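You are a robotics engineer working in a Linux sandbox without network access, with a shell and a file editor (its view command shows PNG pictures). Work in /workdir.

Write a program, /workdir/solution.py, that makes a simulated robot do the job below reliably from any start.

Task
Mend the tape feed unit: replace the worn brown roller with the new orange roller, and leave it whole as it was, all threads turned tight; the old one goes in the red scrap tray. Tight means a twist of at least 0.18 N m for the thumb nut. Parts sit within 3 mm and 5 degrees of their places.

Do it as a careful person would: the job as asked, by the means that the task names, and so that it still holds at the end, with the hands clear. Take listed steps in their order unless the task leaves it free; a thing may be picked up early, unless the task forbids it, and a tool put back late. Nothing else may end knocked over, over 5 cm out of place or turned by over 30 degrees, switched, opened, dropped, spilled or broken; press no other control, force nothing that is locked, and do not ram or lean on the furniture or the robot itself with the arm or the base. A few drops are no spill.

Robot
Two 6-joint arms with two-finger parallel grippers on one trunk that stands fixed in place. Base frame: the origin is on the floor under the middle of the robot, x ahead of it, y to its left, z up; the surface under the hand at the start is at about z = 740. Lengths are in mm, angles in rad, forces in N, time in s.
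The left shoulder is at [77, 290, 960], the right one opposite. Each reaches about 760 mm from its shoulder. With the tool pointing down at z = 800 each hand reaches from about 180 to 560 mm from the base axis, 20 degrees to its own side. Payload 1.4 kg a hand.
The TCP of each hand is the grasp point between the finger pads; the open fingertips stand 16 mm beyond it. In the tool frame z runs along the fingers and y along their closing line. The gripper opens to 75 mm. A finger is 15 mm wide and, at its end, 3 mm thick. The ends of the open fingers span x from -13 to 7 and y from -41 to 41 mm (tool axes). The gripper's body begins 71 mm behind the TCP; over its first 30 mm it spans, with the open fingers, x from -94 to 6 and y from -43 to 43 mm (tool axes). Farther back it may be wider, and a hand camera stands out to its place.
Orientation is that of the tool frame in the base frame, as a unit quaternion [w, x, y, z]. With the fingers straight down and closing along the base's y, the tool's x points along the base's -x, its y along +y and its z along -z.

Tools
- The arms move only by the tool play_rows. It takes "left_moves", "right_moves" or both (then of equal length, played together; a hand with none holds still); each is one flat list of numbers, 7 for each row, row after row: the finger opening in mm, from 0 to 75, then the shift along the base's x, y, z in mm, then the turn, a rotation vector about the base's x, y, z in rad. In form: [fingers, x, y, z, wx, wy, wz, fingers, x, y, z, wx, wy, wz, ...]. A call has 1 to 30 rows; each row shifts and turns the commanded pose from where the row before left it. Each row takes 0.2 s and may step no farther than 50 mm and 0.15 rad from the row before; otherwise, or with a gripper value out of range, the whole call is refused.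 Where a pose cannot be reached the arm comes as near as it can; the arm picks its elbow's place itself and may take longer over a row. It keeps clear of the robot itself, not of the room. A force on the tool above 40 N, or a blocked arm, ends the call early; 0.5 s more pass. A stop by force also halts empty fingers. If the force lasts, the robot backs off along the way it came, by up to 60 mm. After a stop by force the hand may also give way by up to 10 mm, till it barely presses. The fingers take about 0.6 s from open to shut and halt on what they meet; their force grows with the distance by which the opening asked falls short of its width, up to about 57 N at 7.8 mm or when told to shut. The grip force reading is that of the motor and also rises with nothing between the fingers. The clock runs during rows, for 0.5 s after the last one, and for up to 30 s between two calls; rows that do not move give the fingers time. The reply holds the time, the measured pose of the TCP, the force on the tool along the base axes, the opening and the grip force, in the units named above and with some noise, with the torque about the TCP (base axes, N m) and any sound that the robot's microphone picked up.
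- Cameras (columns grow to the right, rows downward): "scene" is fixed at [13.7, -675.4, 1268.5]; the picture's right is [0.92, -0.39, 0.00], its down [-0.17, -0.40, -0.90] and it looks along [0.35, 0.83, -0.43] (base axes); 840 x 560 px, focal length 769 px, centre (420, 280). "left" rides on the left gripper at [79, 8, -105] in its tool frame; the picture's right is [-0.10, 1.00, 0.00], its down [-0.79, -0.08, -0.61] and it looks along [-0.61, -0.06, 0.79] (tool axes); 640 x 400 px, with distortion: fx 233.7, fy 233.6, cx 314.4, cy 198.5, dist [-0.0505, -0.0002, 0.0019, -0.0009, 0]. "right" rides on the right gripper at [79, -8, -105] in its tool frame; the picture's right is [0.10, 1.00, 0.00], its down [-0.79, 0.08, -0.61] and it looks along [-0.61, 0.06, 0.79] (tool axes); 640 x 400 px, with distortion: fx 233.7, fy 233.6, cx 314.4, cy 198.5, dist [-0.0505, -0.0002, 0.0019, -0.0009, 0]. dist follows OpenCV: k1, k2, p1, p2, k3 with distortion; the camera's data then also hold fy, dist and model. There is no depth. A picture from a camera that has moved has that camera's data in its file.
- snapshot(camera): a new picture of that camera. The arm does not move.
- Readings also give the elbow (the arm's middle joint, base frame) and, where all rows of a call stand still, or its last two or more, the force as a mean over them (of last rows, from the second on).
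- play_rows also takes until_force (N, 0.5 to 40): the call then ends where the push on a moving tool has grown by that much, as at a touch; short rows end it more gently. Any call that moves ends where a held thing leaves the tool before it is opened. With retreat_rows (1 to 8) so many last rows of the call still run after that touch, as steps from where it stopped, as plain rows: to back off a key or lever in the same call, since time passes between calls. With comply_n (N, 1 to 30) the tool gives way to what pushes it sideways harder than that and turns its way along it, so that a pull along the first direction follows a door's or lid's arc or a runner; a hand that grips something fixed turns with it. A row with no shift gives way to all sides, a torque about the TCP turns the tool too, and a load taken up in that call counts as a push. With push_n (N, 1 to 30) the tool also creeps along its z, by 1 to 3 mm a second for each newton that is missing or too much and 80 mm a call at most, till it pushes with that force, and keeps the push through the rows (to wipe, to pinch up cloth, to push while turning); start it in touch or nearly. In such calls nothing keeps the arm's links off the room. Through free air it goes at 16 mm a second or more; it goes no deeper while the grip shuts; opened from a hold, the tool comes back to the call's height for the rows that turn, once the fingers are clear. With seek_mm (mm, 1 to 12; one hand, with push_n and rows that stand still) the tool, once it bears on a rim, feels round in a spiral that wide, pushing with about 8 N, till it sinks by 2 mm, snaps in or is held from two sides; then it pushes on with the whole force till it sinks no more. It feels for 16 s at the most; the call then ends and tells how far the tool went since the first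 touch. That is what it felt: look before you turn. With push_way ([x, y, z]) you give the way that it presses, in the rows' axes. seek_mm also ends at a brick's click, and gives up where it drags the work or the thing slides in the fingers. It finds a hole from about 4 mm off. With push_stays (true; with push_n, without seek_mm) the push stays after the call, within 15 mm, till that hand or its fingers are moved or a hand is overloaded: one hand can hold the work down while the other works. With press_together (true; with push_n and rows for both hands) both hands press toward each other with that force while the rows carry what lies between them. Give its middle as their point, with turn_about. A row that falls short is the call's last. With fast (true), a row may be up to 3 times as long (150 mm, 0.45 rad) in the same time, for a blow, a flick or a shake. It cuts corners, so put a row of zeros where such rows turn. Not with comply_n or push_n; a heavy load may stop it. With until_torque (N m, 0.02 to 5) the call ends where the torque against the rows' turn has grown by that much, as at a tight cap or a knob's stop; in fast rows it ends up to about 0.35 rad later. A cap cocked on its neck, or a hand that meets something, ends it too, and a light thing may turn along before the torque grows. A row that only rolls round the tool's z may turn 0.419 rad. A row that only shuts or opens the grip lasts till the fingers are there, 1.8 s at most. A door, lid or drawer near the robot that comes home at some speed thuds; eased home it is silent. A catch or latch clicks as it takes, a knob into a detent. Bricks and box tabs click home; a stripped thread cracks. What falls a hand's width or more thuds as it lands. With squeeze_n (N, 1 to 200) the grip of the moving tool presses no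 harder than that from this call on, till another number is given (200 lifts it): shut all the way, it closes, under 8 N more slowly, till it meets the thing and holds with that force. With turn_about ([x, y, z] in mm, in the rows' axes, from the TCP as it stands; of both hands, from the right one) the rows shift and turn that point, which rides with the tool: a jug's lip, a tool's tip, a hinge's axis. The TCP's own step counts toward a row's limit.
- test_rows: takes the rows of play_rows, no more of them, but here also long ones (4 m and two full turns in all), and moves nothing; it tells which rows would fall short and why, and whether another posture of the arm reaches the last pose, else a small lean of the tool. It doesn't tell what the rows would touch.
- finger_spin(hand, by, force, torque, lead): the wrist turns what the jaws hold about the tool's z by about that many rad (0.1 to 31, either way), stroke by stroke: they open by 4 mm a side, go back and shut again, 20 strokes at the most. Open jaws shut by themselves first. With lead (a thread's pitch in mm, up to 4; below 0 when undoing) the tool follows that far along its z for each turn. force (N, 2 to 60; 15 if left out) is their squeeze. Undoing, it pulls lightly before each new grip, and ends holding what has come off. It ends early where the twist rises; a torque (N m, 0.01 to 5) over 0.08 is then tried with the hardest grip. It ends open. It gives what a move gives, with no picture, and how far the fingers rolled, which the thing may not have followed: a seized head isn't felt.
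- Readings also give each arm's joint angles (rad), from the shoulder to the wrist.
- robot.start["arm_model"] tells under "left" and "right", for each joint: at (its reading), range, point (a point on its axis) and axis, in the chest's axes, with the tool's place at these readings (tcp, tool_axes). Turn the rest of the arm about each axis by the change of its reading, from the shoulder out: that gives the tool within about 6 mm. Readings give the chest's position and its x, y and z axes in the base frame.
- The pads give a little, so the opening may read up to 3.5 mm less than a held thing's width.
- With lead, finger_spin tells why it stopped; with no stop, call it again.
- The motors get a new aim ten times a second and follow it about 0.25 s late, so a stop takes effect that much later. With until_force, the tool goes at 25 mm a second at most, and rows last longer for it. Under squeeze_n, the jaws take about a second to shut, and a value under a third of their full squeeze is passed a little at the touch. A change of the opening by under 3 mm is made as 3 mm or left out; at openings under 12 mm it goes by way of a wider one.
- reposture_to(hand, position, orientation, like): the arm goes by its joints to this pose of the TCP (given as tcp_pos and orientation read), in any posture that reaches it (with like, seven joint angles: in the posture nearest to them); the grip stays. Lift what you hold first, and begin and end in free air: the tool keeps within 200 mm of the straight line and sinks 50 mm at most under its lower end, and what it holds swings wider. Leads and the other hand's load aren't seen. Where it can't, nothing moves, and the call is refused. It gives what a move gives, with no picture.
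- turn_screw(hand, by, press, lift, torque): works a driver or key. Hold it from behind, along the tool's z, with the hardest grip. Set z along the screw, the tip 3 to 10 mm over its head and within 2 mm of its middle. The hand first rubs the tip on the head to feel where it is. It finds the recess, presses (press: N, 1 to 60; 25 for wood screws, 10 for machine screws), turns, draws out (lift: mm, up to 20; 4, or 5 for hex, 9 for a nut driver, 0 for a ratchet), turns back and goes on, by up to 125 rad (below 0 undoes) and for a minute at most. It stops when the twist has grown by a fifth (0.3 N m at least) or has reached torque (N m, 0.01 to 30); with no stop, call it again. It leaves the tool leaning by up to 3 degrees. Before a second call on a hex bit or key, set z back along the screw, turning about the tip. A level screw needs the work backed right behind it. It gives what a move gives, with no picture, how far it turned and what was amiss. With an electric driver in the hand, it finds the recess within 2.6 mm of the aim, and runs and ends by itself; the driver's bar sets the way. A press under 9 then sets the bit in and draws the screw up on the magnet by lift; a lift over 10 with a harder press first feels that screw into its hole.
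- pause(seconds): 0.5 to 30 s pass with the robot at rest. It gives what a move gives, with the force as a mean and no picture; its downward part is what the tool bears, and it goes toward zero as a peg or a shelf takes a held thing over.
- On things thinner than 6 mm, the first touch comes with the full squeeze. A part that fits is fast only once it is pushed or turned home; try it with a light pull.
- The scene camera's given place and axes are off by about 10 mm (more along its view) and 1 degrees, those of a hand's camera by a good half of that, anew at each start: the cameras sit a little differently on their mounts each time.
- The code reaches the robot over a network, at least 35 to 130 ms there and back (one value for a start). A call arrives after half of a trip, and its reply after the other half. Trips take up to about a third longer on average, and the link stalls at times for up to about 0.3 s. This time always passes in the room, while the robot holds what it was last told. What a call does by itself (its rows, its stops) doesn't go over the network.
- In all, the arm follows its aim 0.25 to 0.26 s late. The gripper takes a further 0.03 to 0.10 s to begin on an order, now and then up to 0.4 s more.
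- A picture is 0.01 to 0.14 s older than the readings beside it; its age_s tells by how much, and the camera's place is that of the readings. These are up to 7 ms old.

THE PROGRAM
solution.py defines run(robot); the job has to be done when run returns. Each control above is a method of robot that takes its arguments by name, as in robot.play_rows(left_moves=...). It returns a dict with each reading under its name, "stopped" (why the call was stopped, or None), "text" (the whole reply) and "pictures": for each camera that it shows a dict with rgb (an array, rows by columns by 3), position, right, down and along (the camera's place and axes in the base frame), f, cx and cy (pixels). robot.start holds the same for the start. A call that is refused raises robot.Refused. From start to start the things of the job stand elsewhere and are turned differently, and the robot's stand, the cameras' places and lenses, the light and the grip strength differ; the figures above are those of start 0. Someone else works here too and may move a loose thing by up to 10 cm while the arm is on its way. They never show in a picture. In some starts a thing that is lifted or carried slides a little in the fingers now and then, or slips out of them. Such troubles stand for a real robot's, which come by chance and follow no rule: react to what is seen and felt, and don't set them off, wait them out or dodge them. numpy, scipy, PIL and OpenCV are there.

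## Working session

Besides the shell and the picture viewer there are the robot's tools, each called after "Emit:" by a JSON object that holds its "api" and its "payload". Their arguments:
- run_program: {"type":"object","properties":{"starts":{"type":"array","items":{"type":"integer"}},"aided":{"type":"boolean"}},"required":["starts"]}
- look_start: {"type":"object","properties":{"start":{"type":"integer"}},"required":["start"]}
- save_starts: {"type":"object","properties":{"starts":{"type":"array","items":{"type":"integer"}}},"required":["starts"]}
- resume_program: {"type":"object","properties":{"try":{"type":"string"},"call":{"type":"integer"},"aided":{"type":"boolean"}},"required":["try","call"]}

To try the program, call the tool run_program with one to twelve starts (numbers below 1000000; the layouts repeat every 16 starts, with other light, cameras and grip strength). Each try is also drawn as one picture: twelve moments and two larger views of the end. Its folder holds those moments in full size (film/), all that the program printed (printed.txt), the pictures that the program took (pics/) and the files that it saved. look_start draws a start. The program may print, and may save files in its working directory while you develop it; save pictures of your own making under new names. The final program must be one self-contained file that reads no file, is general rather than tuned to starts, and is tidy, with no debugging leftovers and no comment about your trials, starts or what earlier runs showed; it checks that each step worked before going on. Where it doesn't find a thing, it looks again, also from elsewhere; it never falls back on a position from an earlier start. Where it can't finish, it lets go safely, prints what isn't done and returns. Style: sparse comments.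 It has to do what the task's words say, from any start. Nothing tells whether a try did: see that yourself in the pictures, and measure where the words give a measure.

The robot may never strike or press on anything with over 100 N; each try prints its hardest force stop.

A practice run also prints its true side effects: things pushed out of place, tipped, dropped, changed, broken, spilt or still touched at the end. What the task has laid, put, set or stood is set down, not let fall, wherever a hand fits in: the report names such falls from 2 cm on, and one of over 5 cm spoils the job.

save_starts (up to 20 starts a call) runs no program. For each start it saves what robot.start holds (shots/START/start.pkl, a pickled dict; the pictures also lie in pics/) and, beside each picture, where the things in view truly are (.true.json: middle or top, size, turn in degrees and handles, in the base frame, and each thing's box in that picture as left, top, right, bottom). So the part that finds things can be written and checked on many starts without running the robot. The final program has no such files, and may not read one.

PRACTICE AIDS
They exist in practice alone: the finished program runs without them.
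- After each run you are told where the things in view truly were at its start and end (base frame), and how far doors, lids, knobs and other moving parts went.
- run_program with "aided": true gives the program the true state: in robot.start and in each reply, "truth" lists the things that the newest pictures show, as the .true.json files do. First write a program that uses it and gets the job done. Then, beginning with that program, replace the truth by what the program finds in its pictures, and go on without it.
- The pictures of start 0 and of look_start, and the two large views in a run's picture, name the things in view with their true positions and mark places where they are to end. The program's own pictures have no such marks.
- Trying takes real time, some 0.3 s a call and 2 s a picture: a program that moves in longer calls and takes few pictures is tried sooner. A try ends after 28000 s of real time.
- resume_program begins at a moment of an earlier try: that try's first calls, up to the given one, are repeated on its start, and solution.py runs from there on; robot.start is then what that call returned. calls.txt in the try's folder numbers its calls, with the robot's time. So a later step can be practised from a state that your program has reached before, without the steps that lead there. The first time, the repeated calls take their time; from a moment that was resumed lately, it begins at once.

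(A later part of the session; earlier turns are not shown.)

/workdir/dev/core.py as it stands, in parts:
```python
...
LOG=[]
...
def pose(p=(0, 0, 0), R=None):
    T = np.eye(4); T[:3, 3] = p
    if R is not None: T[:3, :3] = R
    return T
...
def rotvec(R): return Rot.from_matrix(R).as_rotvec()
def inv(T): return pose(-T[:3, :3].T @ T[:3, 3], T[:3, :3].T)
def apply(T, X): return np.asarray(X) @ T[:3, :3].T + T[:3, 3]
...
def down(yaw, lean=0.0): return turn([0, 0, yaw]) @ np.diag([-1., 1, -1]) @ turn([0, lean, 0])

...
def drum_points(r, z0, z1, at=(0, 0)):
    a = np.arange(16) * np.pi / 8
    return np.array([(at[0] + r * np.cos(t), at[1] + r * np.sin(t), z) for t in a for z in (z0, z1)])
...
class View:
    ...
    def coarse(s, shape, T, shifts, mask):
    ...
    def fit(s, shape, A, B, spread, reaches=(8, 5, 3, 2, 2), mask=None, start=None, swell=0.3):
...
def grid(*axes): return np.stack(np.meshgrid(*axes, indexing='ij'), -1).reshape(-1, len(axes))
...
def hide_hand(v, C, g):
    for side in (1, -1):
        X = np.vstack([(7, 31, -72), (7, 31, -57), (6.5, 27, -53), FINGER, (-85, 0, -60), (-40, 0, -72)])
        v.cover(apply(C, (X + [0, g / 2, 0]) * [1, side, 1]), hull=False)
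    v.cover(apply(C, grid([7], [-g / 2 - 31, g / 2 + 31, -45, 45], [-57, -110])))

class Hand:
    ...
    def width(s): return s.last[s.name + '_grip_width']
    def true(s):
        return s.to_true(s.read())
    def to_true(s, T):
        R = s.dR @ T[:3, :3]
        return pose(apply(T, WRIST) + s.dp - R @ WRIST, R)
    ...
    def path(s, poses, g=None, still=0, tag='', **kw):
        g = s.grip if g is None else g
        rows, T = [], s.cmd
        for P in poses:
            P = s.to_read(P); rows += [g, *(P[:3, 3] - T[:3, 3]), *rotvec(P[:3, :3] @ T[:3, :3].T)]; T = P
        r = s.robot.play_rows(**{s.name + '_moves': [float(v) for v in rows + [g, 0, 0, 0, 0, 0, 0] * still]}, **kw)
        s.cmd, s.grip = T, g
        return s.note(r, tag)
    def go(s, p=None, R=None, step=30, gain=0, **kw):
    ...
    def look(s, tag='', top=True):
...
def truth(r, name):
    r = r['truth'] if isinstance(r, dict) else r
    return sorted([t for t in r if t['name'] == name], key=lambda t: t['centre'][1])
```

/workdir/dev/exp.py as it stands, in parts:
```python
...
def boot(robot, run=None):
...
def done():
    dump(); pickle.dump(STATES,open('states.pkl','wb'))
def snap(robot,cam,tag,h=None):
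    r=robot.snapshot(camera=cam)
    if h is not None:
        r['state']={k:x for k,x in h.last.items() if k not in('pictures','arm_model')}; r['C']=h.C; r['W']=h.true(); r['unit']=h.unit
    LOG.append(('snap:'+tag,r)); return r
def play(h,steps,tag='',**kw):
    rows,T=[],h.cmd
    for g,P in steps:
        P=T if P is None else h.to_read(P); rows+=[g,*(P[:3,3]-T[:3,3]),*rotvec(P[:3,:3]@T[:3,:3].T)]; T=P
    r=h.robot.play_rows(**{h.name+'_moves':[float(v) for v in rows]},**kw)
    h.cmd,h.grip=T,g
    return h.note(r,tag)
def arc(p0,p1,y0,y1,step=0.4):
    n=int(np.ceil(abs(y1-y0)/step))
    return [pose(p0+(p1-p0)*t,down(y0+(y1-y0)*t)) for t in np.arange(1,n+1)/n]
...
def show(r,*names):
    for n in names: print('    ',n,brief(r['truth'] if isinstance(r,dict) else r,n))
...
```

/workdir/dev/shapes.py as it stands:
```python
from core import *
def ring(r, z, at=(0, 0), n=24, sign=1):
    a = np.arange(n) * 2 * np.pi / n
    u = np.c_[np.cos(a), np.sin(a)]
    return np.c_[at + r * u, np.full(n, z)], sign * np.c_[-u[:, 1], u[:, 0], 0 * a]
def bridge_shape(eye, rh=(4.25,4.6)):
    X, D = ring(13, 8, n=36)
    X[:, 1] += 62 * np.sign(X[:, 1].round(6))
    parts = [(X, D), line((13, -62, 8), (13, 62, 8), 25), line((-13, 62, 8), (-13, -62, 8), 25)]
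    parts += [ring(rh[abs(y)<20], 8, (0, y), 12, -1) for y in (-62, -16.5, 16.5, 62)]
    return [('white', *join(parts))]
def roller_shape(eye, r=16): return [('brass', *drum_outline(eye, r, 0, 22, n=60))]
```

View /workdir/view/a.png

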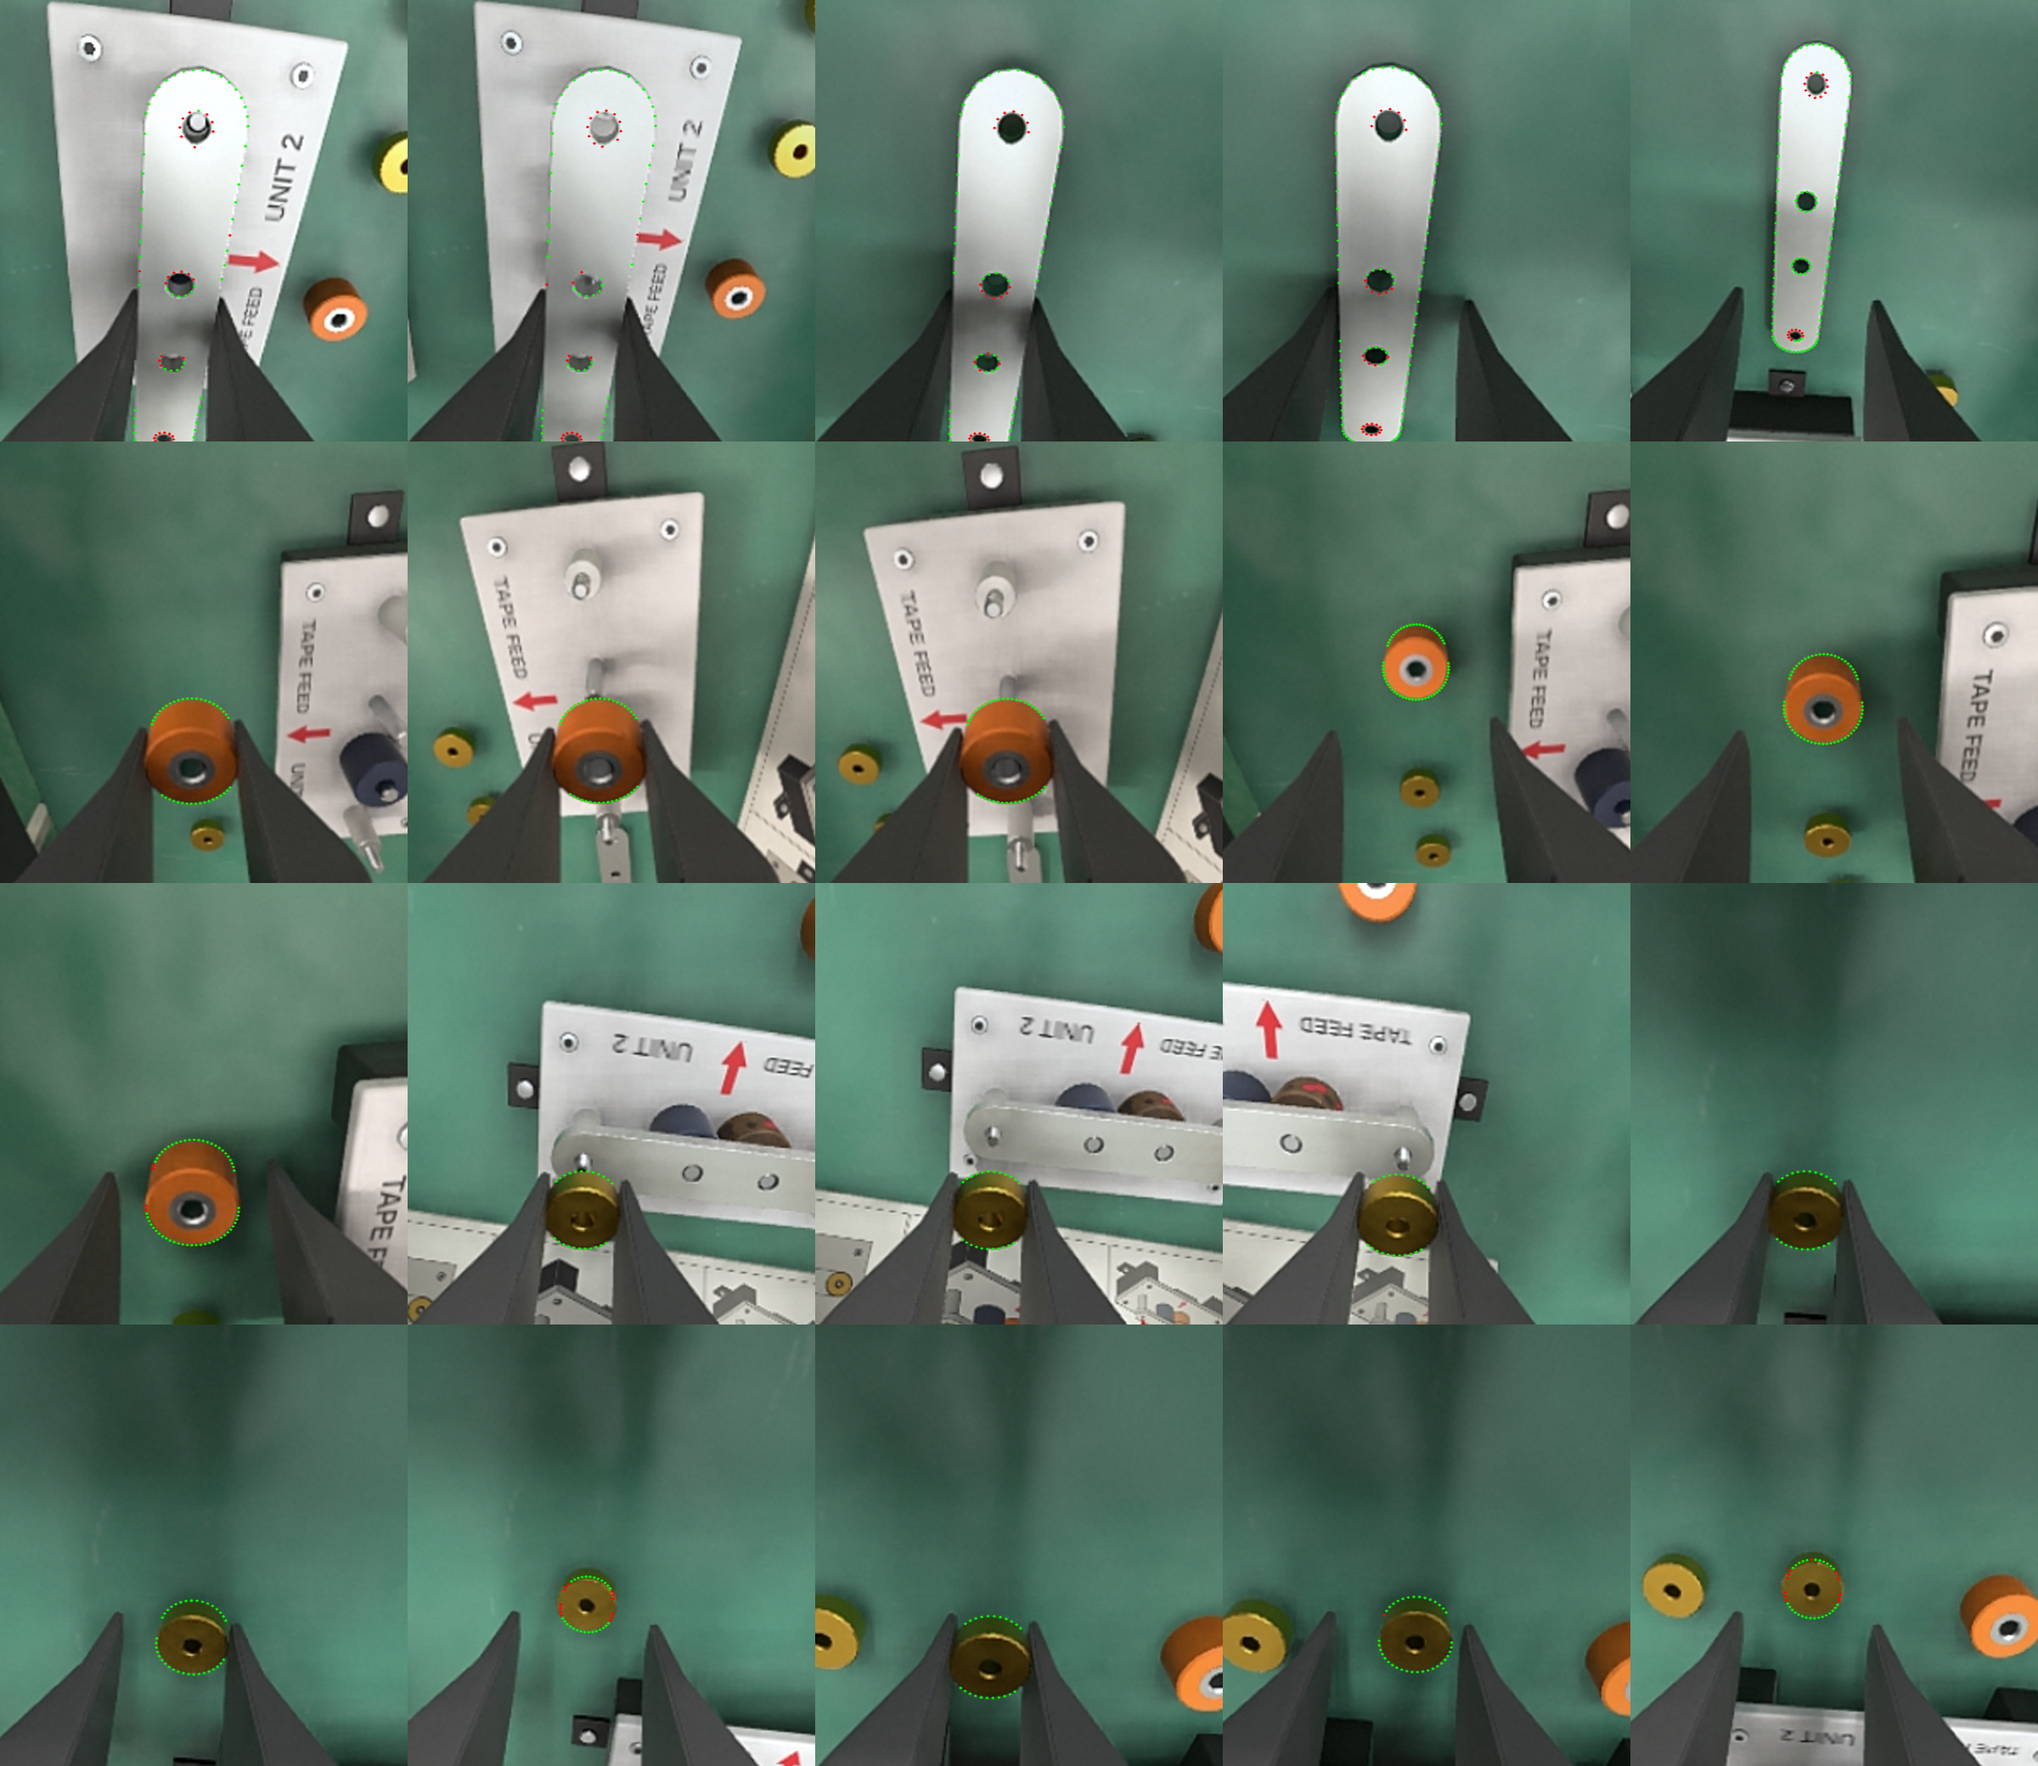

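```bash
cd /workdir && sed -n 192,199p runs/012_start0/calls.txt; sed -i 's/rh=(4.25,4.6)/rh=(3.6,4.5)/' dev/shapes.py && cat >> dev/exp.py <<'EOF'
from shapes import *
def spot(h,shape,G,tag='spot',yaw=.03):
    r=snap(h.robot,h.name,tag,h); v=View(r['pictures'][h.name]); hide_hand(v,h.C,h.width())
    A=h.C@inv(h.true())@G; a=np.arange(-20,20.1,1.5)
    st=np.r_[A[:3,:3].T@v.coarse(shape,A,grid(a,a,[0])@A[:3,:3].T,v.hidden),0,0,0]
    T,q=v.fit(shape,A,np.eye(4),[10,10,.3,.02,.02,yaw],start=st,swell=.5)
    G2=h.true()@inv(h.C)@T; print('  spot',q['match'],q['seen'],q['x'],G2[:3,3]); h.truth=r.get('truth')
    return G2
def align(h,aim,R,z0,z1,tol=.6):
    c=np.zeros(3)
    for k in range(4):
        h.go(aim+c+z0*up,R); before=h.true()[:3,3]
        h.go(aim+c+z1*up,R,step=3); b=h.true()[:3,3]; h.look('align')
        e=h.true()[:3,3]-aim; e[2]=0; print('   align err',e)
        if np.linalg.norm(e)<tol: break
        c-=(b-aim-c)*[1,1,0]+c
    return c
EOF
cat > solution.py <<'EOF'
import sys; sys.path.insert(0,'/workdir/dev')
from exp import *
def run(robot):
  try:
    L,R,U,M=boot(robot,'012_start0'); Y=down(rad(-90)); P=lambda *p: apply(U,p)
    L.go(P(0,18.2,21),Y,step=5,still=2,tag='seat'); L.look('seated'); show(L.truth,'orange roller')
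    L.go(g=45); L.held=None; L.look('oon'); L.go(P(0,18,60)); L.look('oon'); L.go(P(0,18,100),gain=.3); L.look('oon'); L.go(np.array([300,400,1000.]),down(0))
    Y=down(rad(90)); R.known=False
    R.go(P(0,0,110),Y,g=50,gain=.3); R.look('oon')
    b=np.array([364,-241,740.]); R.go(b+[0,-5,130],Y,gain=.3); R.go(b+[0,-5,60],Y,gain=.3)
    G=spot(R,bridge_shape,pose(b),'bspot'); yaw=rotvec(G[:3,:3])[2]; Yb=down(rad(90)+yaw)
    R.go(G[:3,3]+[0,-2,35],Yb,gain=.3); G=spot(R,bridge_shape,G,'bspot')
    R.go(G[:3,3]+[0,-2,17],Yb,step=5); R.go(g=0,squeeze_n=40,tag='shut'); R.look('bshut')
    R.go(G[:3,3]+[0,-2,120],Yb,gain=.3); R.look('bheld'); show(R.truth,'bearing bridge')
    R.go(P(0,-2,85),Y,gain=.3); R.look('bheld'); R.go(P(0,-2,72),Y,gain=.3); R.look('bheld'); show(R.truth,'bearing bridge')
    r=LOG[-1][1]; v=View(r['pictures']['right']); hide_hand(v,R.C,R.width())
    T,q=v.fit(bridge_shape,R.C@pose([-2,0,17]),pose(R=Y.T),[4,1,2,.02,.05,.02]); I=inv(R.C)@T; print('inhand',q,I[:3,3],np.degrees(rotvec(I[:3,:3]@Y)))
    G=U@pose([0,0,46])@inv(I); print(G)
    c=align(R,G[:3,3],G[:3,:3],10,3); show(R.truth,'bearing bridge')
    for z in (-2,-6,-12,-18):
        R.go(G[:3,3]+c+z*up,step=2,still=2,tag='down'); R.look('bdown'); show(R.truth,'bearing bridge')
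  finally: done()
EOF
```

```text
192 281.3 s play_rows
193 282.1 s play_rows
194 283.1 s play_rows
195 283.1 s snapshot
196 285.2 s play_rows
197 285.3 s snapshot
198 286.7 s play_rows
199 287.5 s play_rows
```

Emit:
{"api": "resume_program", "payload": {"try": "012_start0", "call": 196, "aided": true}}

```text
start 0: the program ran to its end; ended at 322 s after 39 calls; force stops 0; side effects: feed bridge is still touched; picture: runs/013_start0/film.png
truly, at the start (base frame, mm): blue pinch roller middle [367.0, -53.0, 794.0], turned -90.0 degrees; orange roller middle [273.0, 4.0, 751.0], turned 21.0 degrees; bearing bridge middle [367.0, -37.0, 814.0], turned -90.0 degrees; thumb nut middle [367.0, 25.0, 826.0], turned -90.0 degrees; thumb nut middle [367.0, -99.0, 826.0], turned -90.0 degrees; worn brown roller middle [367.0, -20.0, 791.0], turned -90.0 degrees; red scrap tray inside top [417.0, 263.0, 744.0], turned -87.0 degrees; red scrap tray middle [417.0, 263.0, 757.0], turned -87.0 degrees; leaflet middle [566.0, -110.0, 873.0], turned -94.0 degrees
truly, at the end (base frame, mm): blue pinch roller middle [367.0, -53.0, 794.0], turned -90.0 degrees; orange roller middle [367.0, -20.0, 791.0], turned 25.0 degrees; bearing bridge middle [367.0, -37.0, 815.0], turned -90.0 degrees; thumb nut middle [267.0, -80.0, 748.0], turned 176.0 degrees; thumb nut middle [271.0, -141.0, 748.0], turned -170.0 degrees; worn brown roller middle [414.0, 261.0, 755.0], turned -30.0 degrees; red scrap tray inside top [417.0, 263.0, 744.0], turned -87.0 degrees; leaflet middle [566.0, -110.0, 873.0], turned -94.0 degrees; red scrap tray middle [417.0, 263.0, 757.0], turned -87.0 degrees
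311.9 p [365.88 -42.79 857.47] err [-1.15 -1.   -1.66] [-0.23  0.01 -0.2 ] F [5.0, 5.4, -1.0] [-0.02, 0.01, -0.07] g 25.7 33.7  
 t 313.1 p [366.39 -42.6  852.45] err [-0.65 -0.8   0.34] [-0.06 -0.15 -0.36] F [-1.6, -1.2, 1.6] [-0.04, -0.03, -0.01] g 25.7 34.2  
  look align 0.99 0.72 0.11 [ 0.07  0.16  0.16  0.14  0.14  0.13 -0.36] [0.25 0.44 0.3  0.29 0.17 0.04 0.12] dp [ 7.91 -6.35 -3.97] [-2.04  2.66 -1.41] tcp [366.55 -42.54 852.61]
   align err [-0.49 -0.73  0.  ]
 t 314.0 p [368.05 -41.44 857.29] err [ 0.36 -0.43 -1.8 ] [ 0.15 -0.09 -0.21] F [-1.9, -2.1, -0.9] [0.02, -0.02, -0.02] g 25.7 33.9  
 t 315.2 p [367.55 -41.74 853.41] err [-0.14 -0.73  1.3 ] [ 0.06 -0.01 -0.13] F [-0.9, 0.3, 1.4] [-0.03, 0.03, 0.03] g 25.7 33.4  
  look align 0.98 0.71 0.12 [-0.08 -0.28 -0.3  -0.09  0.03 -0.1  -0.41] [0.28 0.45 0.3  0.29 0.19 0.04 0.12] dp [ 7.51 -6.49 -4.26] [-2.    2.57 -1.51] tcp [367.27 -41.81 853.1 ]
   align err [ 0.23 -0.01  0.  ]
     bearing bridge [([368.0, -38.0, 836.0], -90.0, 0)]
down t 316.9 p [366.97 -42.01 848.7 ] err [-0.72 -1.01  1.59] [ 0.06 -0.01 -0.13] F [-0.39, -0.45, 1.22] [-0.08, -0.01, 0.01] g 25.7 34.1  
  look bdown 0.98 0.71 0.11 [-0.06  0.26  0.23  0.01 -0.03 -0.02 -0.33] [0.26 0.42 0.29 0.29 0.18 0.04 0.12] dp [ 7.81 -6.48 -4.05] [-2.03  2.58 -1.53] tcp [367.23 -42.08 848.93]
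     bearing bridge [([368.0, -38.0, 832.0], -90.0, 0)]
down t 318.7 p [367.14 -41.27 845.34] err [-0.56 -0.27  2.23] [ 0.23  0.15 -0.2 ] F [-3.33, -2.07, 3.4] [-0.11, 0.03, 0.01] g 25.7 34.1  
  look bdown 0.97 0.7 0.11 [ 0.35 -0.06 -0.03  0.03 -0.14  0.13 -0.38] [0.23 0.41 0.29 0.3  0.18 0.04 0.12] dp [ 7.73 -5.82 -4.17] [-2.17  2.61 -1.41] tcp [367.08 -40.92 845.32]
     bearing bridge [([368.0, -37.0, 828.0], -90.0, 0)]
down t 320.4 p [367.18 -40.81 837.72] err [-0.51  0.18  0.61] [ 0.31  0.23 -0.2 ] F [-1.0, 1.21, 1.43] [-0.06, 0.0, -0.01] g 25.7 34.2  
  look bdown 0.97 0.67 0.11 [ 0.1  -0.31  0.06  0.02 -0.02  0.02 -0.46] [0.19 0.39 0.28 0.31 0.17 0.04 0.13] dp [ 7.44 -5.69 -4.11] [-2.19  2.63 -1.39] tcp [366.87 -40.72 837.78]
     bearing bridge [([367.0, -37.0, 821.0], -90.0, 0)]
down t 322.3 p [366.67 -40.21 832.6 ] err [-1.03  0.78  1.47] [ 0.3   0.4  -0.19] F [-0.82, -0.28, 0.92] [0.0, 0.03, -0.03] g 25.7 33.8  
  look bdown 0.96 0.67 0.11 [-0.34  0.07 -0.34 -0.06  0.03 -0.02 -0.52] [0.17 0.34 0.26 0.29 0.16 0.04 0.13] dp [ 7.41 -6.09 -4.44] [-2.16  2.57 -1.41] tcp [366.74 -40.55 832.26]
     bearing bridge [([367.0, -37.0, 815.0], -90.0, 0)]
```

```bash
cd /workdir; cat runs/013_start0/printed.txt | cut -c1-420 | sed -e 's/look \([a-z]* [0-9.]* [0-9.]*\) .* tcp/look \1 tcp/'; tail -3 runs/013_start0/calls.txt
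```

```text
resumed at 285.2 285.2
seat t 287.6 p [366.62 -18.78 803.74] err [-0.39  0.03  2.73] [-0.17  0.14  0.16] F [-0.05, -0.2, 1.39] [0.05, -0.02, 0.0] g 31.0 26.2  
  look seated 0.97 0.59 tcp [366.89 -18.05 804.61]
     orange roller [([367.0, -20.0, 794.0], 21.0, 1)]
 t 288.5 p [366.79 -18.15 804.71] err [-0.49 -0.07  2.83] [-0.17  0.14  0.16] F [0.77, -1.13, 1.13] [0.03, 0.01, 0.06] g 45.2 0.1  
  look oon 0.97 0.54 tcp [366.99 -17.76 805.05]
 t 289.6 p [366.78 -19.06 839.05] err [-0.22 -0.05 -0.95] [ 0.08  0.22 -0.  ] F [-2.2, 1.7, -2.4] [-0.05, -0.01, -0.05] g 45.2 0.0  
  look oon 0.98 0.71 tcp [367.98 -19.02 837.64]
 t 290.7 p [367.69 -19.81 879.64] err [ 0.68 -0.81 -0.37] [-0.09  0.22 -0.17] F [-1.9, 2.9, -2.1] [-0.02, -0.03, -0.05] g 45.2 0.0  
  look oon 0.99 0.79 tcp [367.77 -20.26 879.19]
 t 294.5 p [300.31 401.17 999.04] err [ 0.33  1.16 -0.95] [ 0.44 -0.22  0.49] F [-3.9, -1.1, -1.9] [0.04, -0.02, 0.0] g 45.2 0.2  
 t 297.7 p [367.16 -35.19 890.79] err [0.14 1.84 0.85] [ 0.54 -0.28 -0.25] F [-5.3, -6.1, -1.9] [0.08, 0.01, -0.07] g 49.8 0.1  
  look oon 1.0 0.73 tcp [367.24 -34.45 891.94]
 t 300.1 p [ 363.99 -246.79  870.08] err [ 0.01 -0.83  0.  ] [-0.55  0.34 -0.2 ] F [4.8, 2.0, -0.4] [-0.07, 0.02, -0.05] g 49.8 0.0  
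 t 301.3 p [ 363.5  -246.34  802.8 ] err [-0.49 -0.33  2.8 ] [-0.3  -0.23  0.04] F [0.0, 0.2, 2.5] [-0.06, 0.01, -0.05] g 49.8 0.1  
  spot 0.86 1.0 [ 3.85 -7.34 -1.03 -2.73  0.48  0.08  0.44] [ 367.85 -248.34  738.97]
 t 302.2 p [ 368.   -251.83  775.11] err [ 0.16 -1.49  1.13] [-0.3  -0.06 -0.04] F [-2.4, -0.9, 2.4] [-0.06, 0.01, -0.04] g 49.8 0.1  
  spot 0.94 1.0 [-0.06 -0.03 -1.08  0.29 -0.32 -0.15  0.56] [ 367.78 -248.42  737.89]
 t 303.8 p [ 368.1  -250.83  755.91] err [ 0.33 -0.41  1.01] [-0.3  -0.07  0.04] F [-0.3, -1.1, 2.7] [0.02, 0.02, 0.01] g 49.8 0.1  
shut t 306.1 p [ 368.91 -251.25  755.38] err [ 1.13 -0.81  0.51] [-0.22 -0.31  0.04] F [0.69, 0.89, 5.73] [-0.03, 0.03, 0.04] g 25.7 34.4  
  look bshut 0.48 0.12 tcp [ 368.91 -251.25  755.38]
 t 307.6 p [ 368.31 -247.83  854.69] err [ 0.53  2.59 -3.19] [0.01 0.09 0.38] F [0.6, -1.2, -3.5] [-0.03, -0.04, 0.06] g 25.7 34.4  
  look bheld 0.25 0.26 tcp [ 368.31 -247.83  854.69]
     bearing bridge [([365.0, -238.0, 842.0], -90.0, 1)]
 t 310.0 p [366.23 -38.85 865.16] err [-0.79  0.17  0.2 ] [0.42 0.02 0.47] F [-4.3, -4.7, -0.6] [0.08, -0.03, 0.03] g 25.7 34.6  
  look bheld 0.97 0.68 tcp [365.38 -38.22 864.71]
 t 311.0 p [366.78 -38.39 852.26] err [-0.23  0.63  0.29] [ 0.31 -0.01  0.46] F [-1.1, -0.9, 0.7] [0.0, 0.02, 0.04] g 25.7 34.3  
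  look bheld 0.98 0.69 tcp [366.66 -38.74 852.3 ]
     bearing bridge [([367.0, -36.0, 835.0], -90.0, 1)]
inhand {'match': 0.86, 'seen': 0.84, 'rms': 0.23, 'x': array([-2.44,  0.21,  6.18, -0.49,  0.9 ,  0.33,  0.5 ]), 'sd': array([0.08, 0.09, 0.19, 0.78, 0.14, 0.05, 0.06])} [-4.44  0.21 23.18] [-0.49  0.9   0.33]
[[  0.01  -1.     0.01 367.04]
 [ -1.    -0.01   0.02 -41.8 ]
 [ -0.02  -0.01  -1.   849.11]
 [  0.     0.     0.     1.  ]]
 t 311.9 p [365.88 -42.79 857.47] err [-1.15 -1.   -1.66] [-0.23  0.01 -0.2 ] F [5.0, 5.4, -1.0] [-0.02, 0.01, -0.07] g 25.7 33.7  
 t 313.1 p [366.39 -42.6  852.45] err [-0.65 -0.8   0.34] [-0.06 -0.15 -0.36] F [-1.6, -1.2, 1.6] [-0.04, -0.03, -0.01] g 25.7 34.2  
  look align 0.99 0.72 tcp [366.55 -42.54 852.61]
   align err [-0.49 -0.73  0.  ]
 t 314.0 p [368.05 -41.44 857.29] err [ 0.36 -0.43 -1.8 ] [ 0.15 -0.09 -0.21] F [-1.9, -2.1, -0.9] [0.02, -0.02, -0.02] g 25.7 33.9  
 t 315.2 p [367.55 -41.74 853.41] err [-0.14 -0.73  1.3 ] [ 0.06 -0.01 -0.13] F [-0.9, 0.3, 1.4] [-0.03, 0.03, 0.03] g 25.7 33.4  
  look align 0.98 0.71 tcp [367.27 -41.81 853.1 ]
   align err [ 0.23 -0.01  0.  ]
     bearing bridge [([368.0, -38.0, 836.0], -90.0, 0)]
down t 316.9 p [366.97 -42.01 848.7 ] err [-0.72 -1.01  1.59] [ 0.06 -0.01 -0.13] F [-0.39, -0.45, 1.22] [-0.08, -0.01, 0.01] g 25.7 34.1  
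  look bdown 0.98 0.71 tcp [367.23 -42.08 848.93]
     bearing bridge [([368.0, -38.0, 832.0], -90.0, 0)]
down t 318.7 p [367.14 -41.27 845.34] err [-0.56 -0.27  2.23] [ 0.23  0.15 -0.2 ] F [-3.33, -2.07, 3.4] [-0.11, 0.03, 0.01] g 25.7 34.1  
  look bdown 0.97 0.7 tcp [367.08 -40.92 845.32]
     bearing bridge [([368.0, -37.0, 828.0], -90.0, 0)]
down t 320.4 p [367.18 -40.81 837.72] err [-0.51  0.18  0.61] [ 0.31  0.23 -0.2 ] F [-1.0, 1.21, 1.43] [-0.06, 0.0, -0.01] g 25.7 34.2  
  look bdown 0.97 0.67 tcp [366.87 -40.72 837.78]
     bearing bridge [([367.0, -37.0, 821.0], -90.0, 0)]
down t 322.3 p [366.67 -40.21 832.6 ] err [-1.03  0.78  1.47] [ 0.3   0.4  -0.19] F [-0.82, -0.28, 0.92] [0.0, 0.03, -0.03] g 25.7 33.8  
  look bdown 0.96 0.67 tcp [366.74 -40.55 832.26]
     bearing bridge [([367.0, -37.0, 815.0], -90.0, 0)]
233 320.5 s snapshot
234 322.3 s play_rows
235 322.4 s snapshot
```

```bash
cd /workdir && sed -i 's/\[10,10,.3,.02,.02,yaw\],start=st,swell=.5/[10,10,3,.02,.02,yaw],start=st,swell=.3/' dev/exp.py && cat > solution.py <<'EOF'
import sys; sys.path.insert(0,'/workdir/dev')
from exp import *
def run(robot):
  try:
    L,R,U,M=boot(robot,'013_start0'); Y=down(rad(90)); P=lambda *p: apply(U,p)
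    R.go(P(0,-3,47),step=3,still=2); R.look('bseat'); R.go(g=45); R.look('bon'); R.go(P(0,-3,80)); R.look('bon')
    b=np.array([271,-141,740.]); R.go(b+[0,0,130],Y,gain=.3); R.go(b+[0,0,55],Y,gain=.3); R.look('npre')
    G=spot(R,nut_shape,pose(b),'nspot')
    R.go(G[:3,3]+[0,-1,30],Y,gain=.3); G=spot(R,nut_shape,G,'nspot')
    R.go(G[:3,3]+[0,-1,19],Y,step=4); spot(R,nut_shape,G,'nspot'); R.go(g=0,squeeze_n=40,tag='shut'); R.look('nshut')
    R.go(G[:3,3]+[0,-1,130],Y,gain=.3); R.held=drum_points(14,0,20)
    Y0,Y1=rad(-60),rad(125); Y=down(Y1); n=P(0,-62,0)
    R.go(n+85*up,Y,gain=.3); R.look('nheld'); R.go(n+75*up,Y,gain=.3); R.look('nheld'); show(R.truth,'thumb nut')
    r=LOG[-1][1]; v=View(r['pictures']['right']); hide_hand(v,R.C,R.width())
    T,q=v.fit(nut_shape,R.C@pose([-2,0,19]),pose(R=Y.T),[4,1,2,.02,.02,.02],swell=.1); I=inv(R.C)@T; print('inhand',q,I[:3,3],np.degrees(rotvec(I[:3,:3]@Y)))
    t=np.array(truth(R.truth,'thumb nut')[0]['centre'])-8*up; off=apply(inv(R.true()),t); print('true inhand',off)
    off=(off+I[:3,3])/2; off[1]=0
    aim=n+46*up-Y@off
    c=align(R,aim,Y,10,3); show(R.truth,'thumb nut')
    for z in (-2,-5,-8):
        R.go(aim+c+z*up,step=2,still=2,tag='down'); R.look('ndown'); show(R.truth,'thumb nut')
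  finally: done()
EOF
```

```text
(no output)
```

Emit:
{"api": "resume_program", "payload": {"try": "013_start0", "call": 234, "aided": true}}

```text
start 0: the program ran to its end; ended at 347 s after 33 calls; force stops 0; side effects: feed nut1 is still touched; picture: runs/014_start0/film.png
truly, at the start (base frame, mm): blue pinch roller middle [367.0, -53.0, 794.0], turned -90.0 degrees; orange roller middle [273.0, 4.0, 751.0], turned 21.0 degrees; bearing bridge middle [367.0, -37.0, 814.0], turned -90.0 degrees; thumb nut middle [367.0, 25.0, 826.0], turned -90.0 degrees; thumb nut middle [367.0, -99.0, 826.0], turned -90.0 degrees; worn brown roller middle [367.0, -20.0, 791.0], turned -90.0 degrees; red scrap tray inside top [417.0, 263.0, 744.0], turned -87.0 degrees; red scrap tray middle [417.0, 263.0, 757.0], turned -87.0 degrees; leaflet middle [566.0, -110.0, 873.0], turned -94.0 degrees
truly, at the end (base frame, mm): blue pinch roller middle [367.0, -53.0, 794.0], turned -90.0 degrees; orange roller middle [367.0, -20.0, 791.0], turned 25.0 degrees; bearing bridge middle [367.0, -37.0, 814.0], turned -90.0 degrees; thumb nut middle [267.0, -80.0, 748.0], turned 176.0 degrees; thumb nut middle [367.0, -99.0, 832.0], turned -131.0 degrees; worn brown roller middle [414.0, 261.0, 755.0], turned -30.0 degrees; red scrap tray inside top [417.0, 263.0, 744.0], turned -87.0 degrees; leaflet middle [566.0, -110.0, 873.0], turned -94.0 degrees; red scrap tray middle [417.0, 263.0, 757.0], turned -87.0 degrees
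 'seen': 0.6, 'rms': 0.07, 'x': array([-4.81,  0.27,  1.76, -0.32,  0.17, -0.  , -0.03]), 'sd': array([0.62, 0.21, 0.68, 1.06, 1.04, 1.15, 0.1 ])} [-6.81  0.27 20.76] [-0.32  0.17 -0.  ]
true inhand [-4.56 -0.3  18.03]
 t 338.6 p [ 369.19 -103.11  854.7 ] err [-1.08  0.53 -0.72] [ 0.49  0.41 -0.13] F [-2.8, -2.0, -0.9] [0.06, -0.01, -0.02] g 24.8 34.0  
 t 339.8 p [ 368.99 -102.81  848.21] err [-1.28  0.83 -0.22] [0.39 0.46 0.02] F [0.2, -0.4, 1.0] [0.01, 0.06, -0.02] g 24.8 33.7  
  look align 0.91 0.81 0.15 [ 1.62  0.46  0.7   0.1  -0.22  0.11 -0.04] [0.3  0.21 0.24 0.14 0.18 0.05 0.1 ] dp [ 7.32 -6.92 -2.04] [-1.49  2.69 -1.66] tcp [ 368.44 -101.22  848.92]
   align err [-1.83  2.44  0.  ]
 t 340.7 p [ 370.63 -103.61  853.44] err [-0.9   0.88 -2.01] [ 0.01  0.36 -0.3 ] F [0.0, 0.5, -2.8] [0.04, -0.05, -0.07] g 24.8 34.0  
 t 341.9 p [ 370.63 -103.62  848.73] err [-0.9   0.88  0.29] [ 0.11  0.31 -0.3 ] F [-0.4, 0.1, 1.7] [0.01, 0.03, -0.02] g 24.8 33.9  
  look align 0.91 0.83 0.15 [ 0.05 -0.13  0.34  0.05  0.18  0.19  0.14] [0.29 0.23 0.24 0.14 0.18 0.05 0.1 ] dp [ 7.39 -7.31 -1.56] [-1.38  2.83 -1.46] tcp [ 370.5  -103.65  849.07]
   align err [0.23 0.01 0.  ]
     thumb nut [([368.0, -100.0, 838.0], -136.0, 2), ([267.0, -80.0, 748.0], 176.0, 0)]
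down t 343.6 p [ 370.   -103.74  843.19] err [-1.53  0.74 -0.27] [ 0.37  0.57 -0.29] F [-0.71, 0.22, 1.91] [0.01, 0.12, -0.02] g 24.4 32.8  
  look ndown 0.97 0.91 0.14 [ 0.39  0.18 -0.06  0.15 -0.13  0.01  0.21] [0.26 0.2  0.23 0.13 0.17 0.05 0.09] dp [ 7.41 -6.45 -1.72] [-1.57  2.88 -1.45] tcp [ 369.92 -103.32  843.13]
     thumb nut [([367.0, -99.0, 832.0], -131.0, 0), ([267.0, -80.0, 748.0], 176.0, 0)]
down t 345.2 p [ 369.82 -103.31  842.64] err [-1.71  1.17  2.17] [ 0.26  0.62 -0.29] F [0.95, 2.08, 8.13] [0.05, 0.21, -0.03] g 24.4 32.3  
  look ndown 0.97 0.91 0.16 [-0.06  0.12  0.39 -0.1   0.05  0.    0.2 ] [0.25 0.2  0.23 0.13 0.17 0.05 0.09] dp [ 7.43 -6.66 -1.29] [-1.47  2.83 -1.44] tcp [ 369.96 -103.29  843.03]
     thumb nut [([367.0, -99.0, 832.0], -131.0, 0), ([267.0, -80.0, 748.0], 176.0, 0)]
down t 346.7 p [ 369.66 -103.7   842.21] err [-1.87  0.79  4.76] [ 0.16  0.41 -0.14] F [1.03, 3.07, 13.31] [0.03, 0.29, -0.05] g 24.4 32.6  
  look ndown 0.98 0.91 0.16 [ 0.16  0.46  0.87 -0.    0.07 -0.12  0.21] [0.26 0.2  0.23 0.13 0.17 0.05 0.1 ] dp [ 7.88 -6.34 -0.37] [-1.42  2.87 -1.56] tcp [ 369.96 -103.31  843.08]
     thumb nut [([367.0, -99.0, 832.0], -131.0, 0), ([267.0, -80.0, 748.0], 176.0, 0)]
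```

```bash
cd /workdir; cat runs/014_start0/printed.txt | cut -c1-420 | sed -e 's/look \([a-z]* [0-9.]* [0-9.]*\) .* tcp/look \1 tcp/'; tail -7 runs/014_start0/calls.txt
```

```text
resumed at 322.3 322.3
 t 323.7 p [366.37 -40.02 827.98] err [-0.64 -0.03  0.98] [ 0.46  0.4  -0.03] F [-3.4, -3.47, 0.16] [0.04, 0.04, -0.03] g 25.7 34.6  
  look bseat 0.95 0.65 tcp [366.78 -40.5  827.72]
 t 324.9 p [366.47 -41.3  826.22] err [-0.94 -0.83 -0.52] [ 0.46  0.4  -0.11] F [0.89, 1.3, 0.13] [0.04, 0.04, -0.03] g 44.9 0.1  
  look bon 0.98 0.67 tcp [366.35 -41.39 826.29]
 t 326.0 p [365.44 -41.09 856.98] err [-1.56 -1.1  -3.02] [0.38 0.31 0.13] F [0.7, 0.0, -1.3] [0.03, 0.04, 0.03] g 44.9 0.1  
  look bon 0.98 0.73 tcp [366.05 -41.8  856.25]
 t 327.7 p [ 270.79 -140.24  869.11] err [-0.21  0.74 -0.93] [ 0.03  0.26 -0.28] F [3.7, 3.2, 0.3] [0.01, 0.06, 0.0] g 44.9 0.0  
 t 328.9 p [ 271.4  -141.07  796.05] err [ 0.39 -0.06  1.07] [ 0.28 -0.14 -0.28] F [-1.2, 1.2, 2.5] [0.0, 0.06, -0.01] g 44.9 0.0  
  look npre 0.87 0.56 tcp [ 267.55 -136.55  796.8 ]
  spot 0.82 1.0 [-1.74  1.1  -0.44 -0.13 -0.36  0.02 -0.06] [ 269.26 -139.9   739.56]
 t 330.0 p [ 271.6  -142.23  770.56] err [ 2.4  -1.35  0.91] [-0.53 -0.18 -0.54] F [-1.2, -0.2, 2.4] [-0.08, 0.01, -0.04] g 44.9 0.2  
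  spot 0.95 1.0 [-0.6   1.98 -1.88 -0.44 -0.8   0.   -0.12] [ 268.68 -137.93  737.68]
 t 331.5 p [ 269.85 -139.57  756.99] err [ 1.19 -0.63  0.29] [-0.13 -0.11  0.11] F [-0.5, -1.3, 1.7] [-0.04, 0.01, 0.01] g 44.9 0.1  
  spot 0.92 1.0 [-1.5   2.32 -0.56 -0.2  -0.61 -0.   -0.05] [ 267.19 -135.62  737.07]
shut t 333.5 p [ 269.75 -140.09  756.18] err [ 1.09 -1.13 -0.51] [-0.13 -0.27  0.1 ] F [-0.07, -0.3, 0.57] [0.02, 0.02, -0.01] g 24.8 33.8  
  look nshut 0.77 0.54 tcp [ 269.75 -140.09  756.18]
 t 335.1 p [ 267.93 -141.27  867.21] err [-0.71 -2.33 -0.51] [-0.29 -0.13  0.43] F [1.7, -1.0, -3.3] [0.03, -0.03, 0.05] g 24.8 33.9  
 t 336.7 p [366.42 -99.43 865.06] err [-0.62 -0.39  0.11] [ 0.28 -0.36 -0.23] F [-4.8, -2.7, -1.5] [0.04, -0.04, -0.02] g 24.8 33.6  
  look nheld 0.96 0.76 tcp [ 367.77 -101.12  866.29]
 t 337.7 p [366.18 -99.92 855.36] err [-0.83 -0.93  0.36] [0.23 0.22 0.3 ] F [-1.1, -0.1, 1.2] [0.0, 0.06, 0.07] g 24.8 34.1  
  look nheld 0.98 0.79 tcp [ 367.49 -102.01  854.99]
     thumb nut [([365.0, -98.0, 845.0], -135.0, 2), ([267.0, -80.0, 748.0], 176.0, 0)]
inhand {'match': 1.0, 'seen': 0.6, 'rms': 0.07, 'x': array([-4.81,  0.27,  1.76, -0.32,  0.17, -0.  , -0.03]), 'sd': array([0.62, 0.21, 0.68, 1.06, 1.04, 1.15, 0.1 ])} [-6.81  0.27 20.76] [-0.32  0.17 -0.  ]
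true inhand [-4.56 -0.3  18.03]
 t 338.6 p [ 369.19 -103.11  854.7 ] err [-1.08  0.53 -0.72] [ 0.49  0.41 -0.13] F [-2.8, -2.0, -0.9] [0.06, -0.01, -0.02] g 24.8 34.0  
 t 339.8 p [ 368.99 -102.81  848.21] err [-1.28  0.83 -0.22] [0.39 0.46 0.02] F [0.2, -0.4, 1.0] [0.01, 0.06, -0.02] g 24.8 33.7  
  look align 0.91 0.81 tcp [ 368.44 -101.22  848.92]
   align err [-1.83  2.44  0.  ]
 t 340.7 p [ 370.63 -103.61  853.44] err [-0.9   0.88 -2.01] [ 0.01  0.36 -0.3 ] F [0.0, 0.5, -2.8] [0.04, -0.05, -0.07] g 24.8 34.0  
 t 341.9 p [ 370.63 -103.62  848.73] err [-0.9   0.88  0.29] [ 0.11  0.31 -0.3 ] F [-0.4, 0.1, 1.7] [0.01, 0.03, -0.02] g 24.8 33.9  
  look align 0.91 0.83 tcp [ 370.5  -103.65  849.07]
   align err [0.23 0.01 0.  ]
     thumb nut [([368.0, -100.0, 838.0], -136.0, 2), ([267.0, -80.0, 748.0], 176.0, 0)]
down t 343.6 p [ 370.   -103.74  843.19] err [-1.53  0.74 -0.27] [ 0.37  0.57 -0.29] F [-0.71, 0.22, 1.91] [0.01, 0.12, -0.02] g 24.4 32.8  
  look ndown 0.97 0.91 tcp [ 369.92 -103.32  843.13]
     thumb nut [([367.0, -99.0, 832.0], -131.0, 0), ([267.0, -80.0, 748.0], 176.0, 0)]
down t 345.2 p [ 369.82 -103.31  842.64] err [-1.71  1.17  2.17] [ 0.26  0.62 -0.29] F [0.95, 2.08, 8.13] [0.05, 0.21, -0.03] g 24.4 32.3  
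  look ndown 0.97 0.91 tcp [ 369.96 -103.29  843.03]
     thumb nut [([367.0, -99.0, 832.0], -131.0, 0), ([267.0, -80.0, 748.0], 176.0, 0)]
down t 346.7 p [ 369.66 -103.7   842.21] err [-1.87  0.79  4.76] [ 0.16  0.41 -0.14] F [1.03, 3.07, 13.31] [0.03, 0.29, -0.05] g 24.4 32.6  
  look ndown 0.98 0.91 tcp [ 369.96 -103.31  843.08]
     thumb nut [([367.0, -99.0, 832.0], -131.0, 0), ([267.0, -80.0, 748.0], 176.0, 0)]
261 342.0 s snapshot
262 343.6 s play_rows
263 343.7 s snapshot
264 345.2 s play_rows
265 345.2 s snapshot
266 346.7 s play_rows
267 346.8 s snapshot
```

```bash
cd /workdir && cat > solution.py <<'EOF'
import sys; sys.path.insert(0,'/workdir/dev')
from exp import *
def run(robot):
  try:
    L,R,U,M=boot(robot,'014_start0'); P=lambda *p: apply(U,p)
    Y0,Y1=rad(-60),rad(125); n=P(0,-62,0); off=np.array([-5,0,19.])
    N=max(int(np.ceil((Y1-Y0)/.4)),1)
    play(R,[(0,pose(n+(44-3.5)*up-down(y)@off,down(y))) for y in np.linspace(Y1,Y0,N+1)[1:]],'first',fast=True); z0=R.true()[2,3]
    R.go(R.to_true(R.cmd)[:3,3]+10*up,still=1,tag='pull'); print('rise',R.true()[2,3]-z0)
    show(snap(robot,'right','k',R),'thumb nut')
    z=57+5.5
    for k in range(9):
        play(R,[(38,None)]+[(38,P) for P in arc(n+z*up,n+z*up,Y0,Y1)],'back',fast=True)
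        play(R,[(0,None)],'shut',squeeze_n=40)
        z-=185/360
        play(R,[(0,P) for P in arc(n+z*up,n+(z-1)*up,Y1,Y0)],'turn',fast=True,until_torque=0.2)
        if k%4==0: show(snap(robot,'right','k',R),'thumb nut')
    for k in range(2):
        play(R,[(38,None)]+[(38,P) for P in arc(n+z*up,n+z*up,Y0,Y1)],'back',fast=True)
        play(R,[(0,None)],'shut',squeeze_n=40)
        for y in np.linspace(Y1,Y0,14)[1:]:
            r=R.go(n+z*up,down(y),still=2,tag='%d'%np.degrees(y))
            if abs(r['right_wrist_torque'][2])>.15: show(snap(robot,'right','k',R),'thumb nut')
  finally: done()
EOF
```

```text
(no output)
```

Emit:
{"api": "resume_program", "payload": {"try": "014_start0", "call": 264, "aided": true}}

```text
start 0: the program ran to its end; ended at 457 s after 63 calls; force stops 0; side effects: feed bridge is still touched; feed nut1 is still touched; picture: runs/015_start0/film.png
truly, at the start (base frame, mm): blue pinch roller middle [367.0, -53.0, 794.0], turned -90.0 degrees; orange roller middle [273.0, 4.0, 751.0], turned 21.0 degrees; bearing bridge middle [367.0, -37.0, 814.0], turned -90.0 degrees; thumb nut middle [367.0, 25.0, 826.0], turned -90.0 degrees; thumb nut middle [367.0, -99.0, 826.0], turned -90.0 degrees; worn brown roller middle [367.0, -20.0, 791.0], turned -90.0 degrees; red scrap tray inside top [417.0, 263.0, 744.0], turned -87.0 degrees; red scrap tray middle [417.0, 263.0, 757.0], turned -87.0 degrees; leaflet middle [566.0, -110.0, 873.0], turned -94.0 degrees
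truly, at the end (base frame, mm): blue pinch roller middle [367.0, -53.0, 794.0], turned -90.0 degrees; orange roller middle [367.0, -20.0, 791.0], turned 25.0 degrees; bearing bridge middle [367.0, -37.0, 814.0], turned -91.0 degrees; thumb nut middle [267.0, -80.0, 748.0], turned 176.0 degrees; thumb nut middle [367.0, -99.0, 826.0], turned -133.0 degrees; worn brown roller middle [414.0, 261.0, 755.0], turned -30.0 degrees; red scrap tray inside top [417.0, 263.0, 744.0], turned -87.0 degrees; leaflet middle [566.0, -110.0, 873.0], turned -94.0 degrees; red scrap tray middle [417.0, 263.0, 757.0], turned -87.0 degrees
 24.8 36.2  
-31 t 431.4 p [ 365.73 -100.14  835.63] err [-1.24 -1.16 -2.33] [-0.42  0.27  0.65] F [0.92, 0.91, -0.02] [-0.01, -0.01, 0.08] g 24.8 36.2  
-45 t 432.8 p [ 366.24 -100.01  835.67] err [-0.7  -1.02 -2.3 ] [-0.71  0.25  0.62] F [0.49, 0.82, -0.07] [0.19, -0.13, 0.05] g 24.8 36.4  
-59 t 434.4 p [366.44 -99.4  835.46] err [-0.52 -0.43 -2.52] [-0.51  0.39  0.65] F [4.7, 2.92, -0.26] [0.11, -0.03, 0.08] g 24.8 36.4  
back t 437.2 p [366.92 -98.62 835.93] err [-0.07  0.35 -2.02] [ 0.03  0.5  -0.34] F [3.4, 1.3, -0.5] [0.02, 0.07, -0.06] g 37.6 0.1  
shut t 438.9 p [ 369.31 -102.65  836.77] err [ 2.33 -3.65 -1.12] [-1.16 -0.57 -0.23] F [3.37, 0.94, -0.2] [-0.09, -0.04, -0.07] g 24.8 33.5  
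110 t 440.3 p [ 368.16 -103.81  836.81] err [ 1.18 -4.81 -1.1 ] [-1.41 -0.33  0.43] F [-4.29, -5.69, -0.18] [0.05, -0.27, 0.12] g 24.8 33.2  
96 t 441.7 p [ 366.47 -104.23  836.96] err [-0.5  -5.25 -0.99] [-1.67  0.    0.57] F [-1.44, -3.2, 0.04] [-0.01, 0.02, 0.04] g 24.8 33.6  
82 t 443.1 p [ 364.76 -104.45  836.73] err [-2.21 -5.49 -1.24] [-1.53  0.32  0.86] F [-4.66, -5.07, -0.07] [-0.08, -0.17, 0.07] g 24.8 33.7  
68 t 444.5 p [ 363.31 -104.83  837.11] err [-3.66 -5.92 -0.98] [-1.87  1.    0.49] F [-6.87, -6.27, -0.41] [-0.05, -0.21, 0.09] g 24.8 33.7  
53 t 445.9 p [ 362.34 -105.19  836.75] err [-4.64 -6.29 -1.34] [-1.54  1.21  0.63] F [-5.88, -3.85, -0.06] [-0.13, -0.19, 0.08] g 24.8 33.1  
39 t 447.3 p [ 361.12 -104.27  836.58] err [-5.86 -5.39 -1.54] [-1.58  1.4   0.86] F [0.82, 0.81, 0.03] [-0.12, -0.01, 0.06] g 24.8 33.1  
25 t 448.7 p [ 360.47 -103.4   836.17] err [-6.53 -4.54 -1.99] [-1.36  1.73  0.7 ] F [-1.84, -0.48, 0.17] [-0.1, -0.12, 0.12] g 24.8 33.7  
11 t 450.1 p [ 359.95 -101.98  836.4 ] err [-7.06 -3.14 -1.8 ] [-1.09  2.1   0.95] F [4.13, 3.1, -0.23] [-0.1, 0.09, 0.06] g 24.8 33.3  
-3 t 451.5 p [ 360.13 -100.55  836.04] err [-6.88 -1.72 -2.15] [-0.84  2.14  1.06] F [0.85, 2.16, 0.09] [0.02, 0.04, 0.06] g 24.8 33.3  
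-17 t 452.9 p [360.42 -99.23 835.87] err [-6.6  -0.36 -2.24] [-0.3   1.62  0.93] F [4.6, 4.66, -0.19] [-0.15, 0.18, 0.05] g 24.8 33.9  
-31 t 454.3 p [361.31 -97.83 835.65] err [-5.74  1.04 -2.43] [0.04 1.57 0.93] F [3.43, 4.74, 0.08] [0.02, -0.08, 0.05] g 24.8 33.2  
-45 t 455.7 p [362.84 -96.81 835.26] err [-4.2   2.08 -2.8 ] [0.22 1.34 1.17] F [1.52, 4.62, 0.21] [0.08, -0.16, 0.12] g 24.8 34.0  
-59 t 457.1 p [364.04 -95.35 835.46] err [-3.02  3.57 -2.52] [0.53 0.84 1.03] F [4.58, 4.8, -0.69] [0.05, 0.09, 0.14] g 24.8 33.2
```

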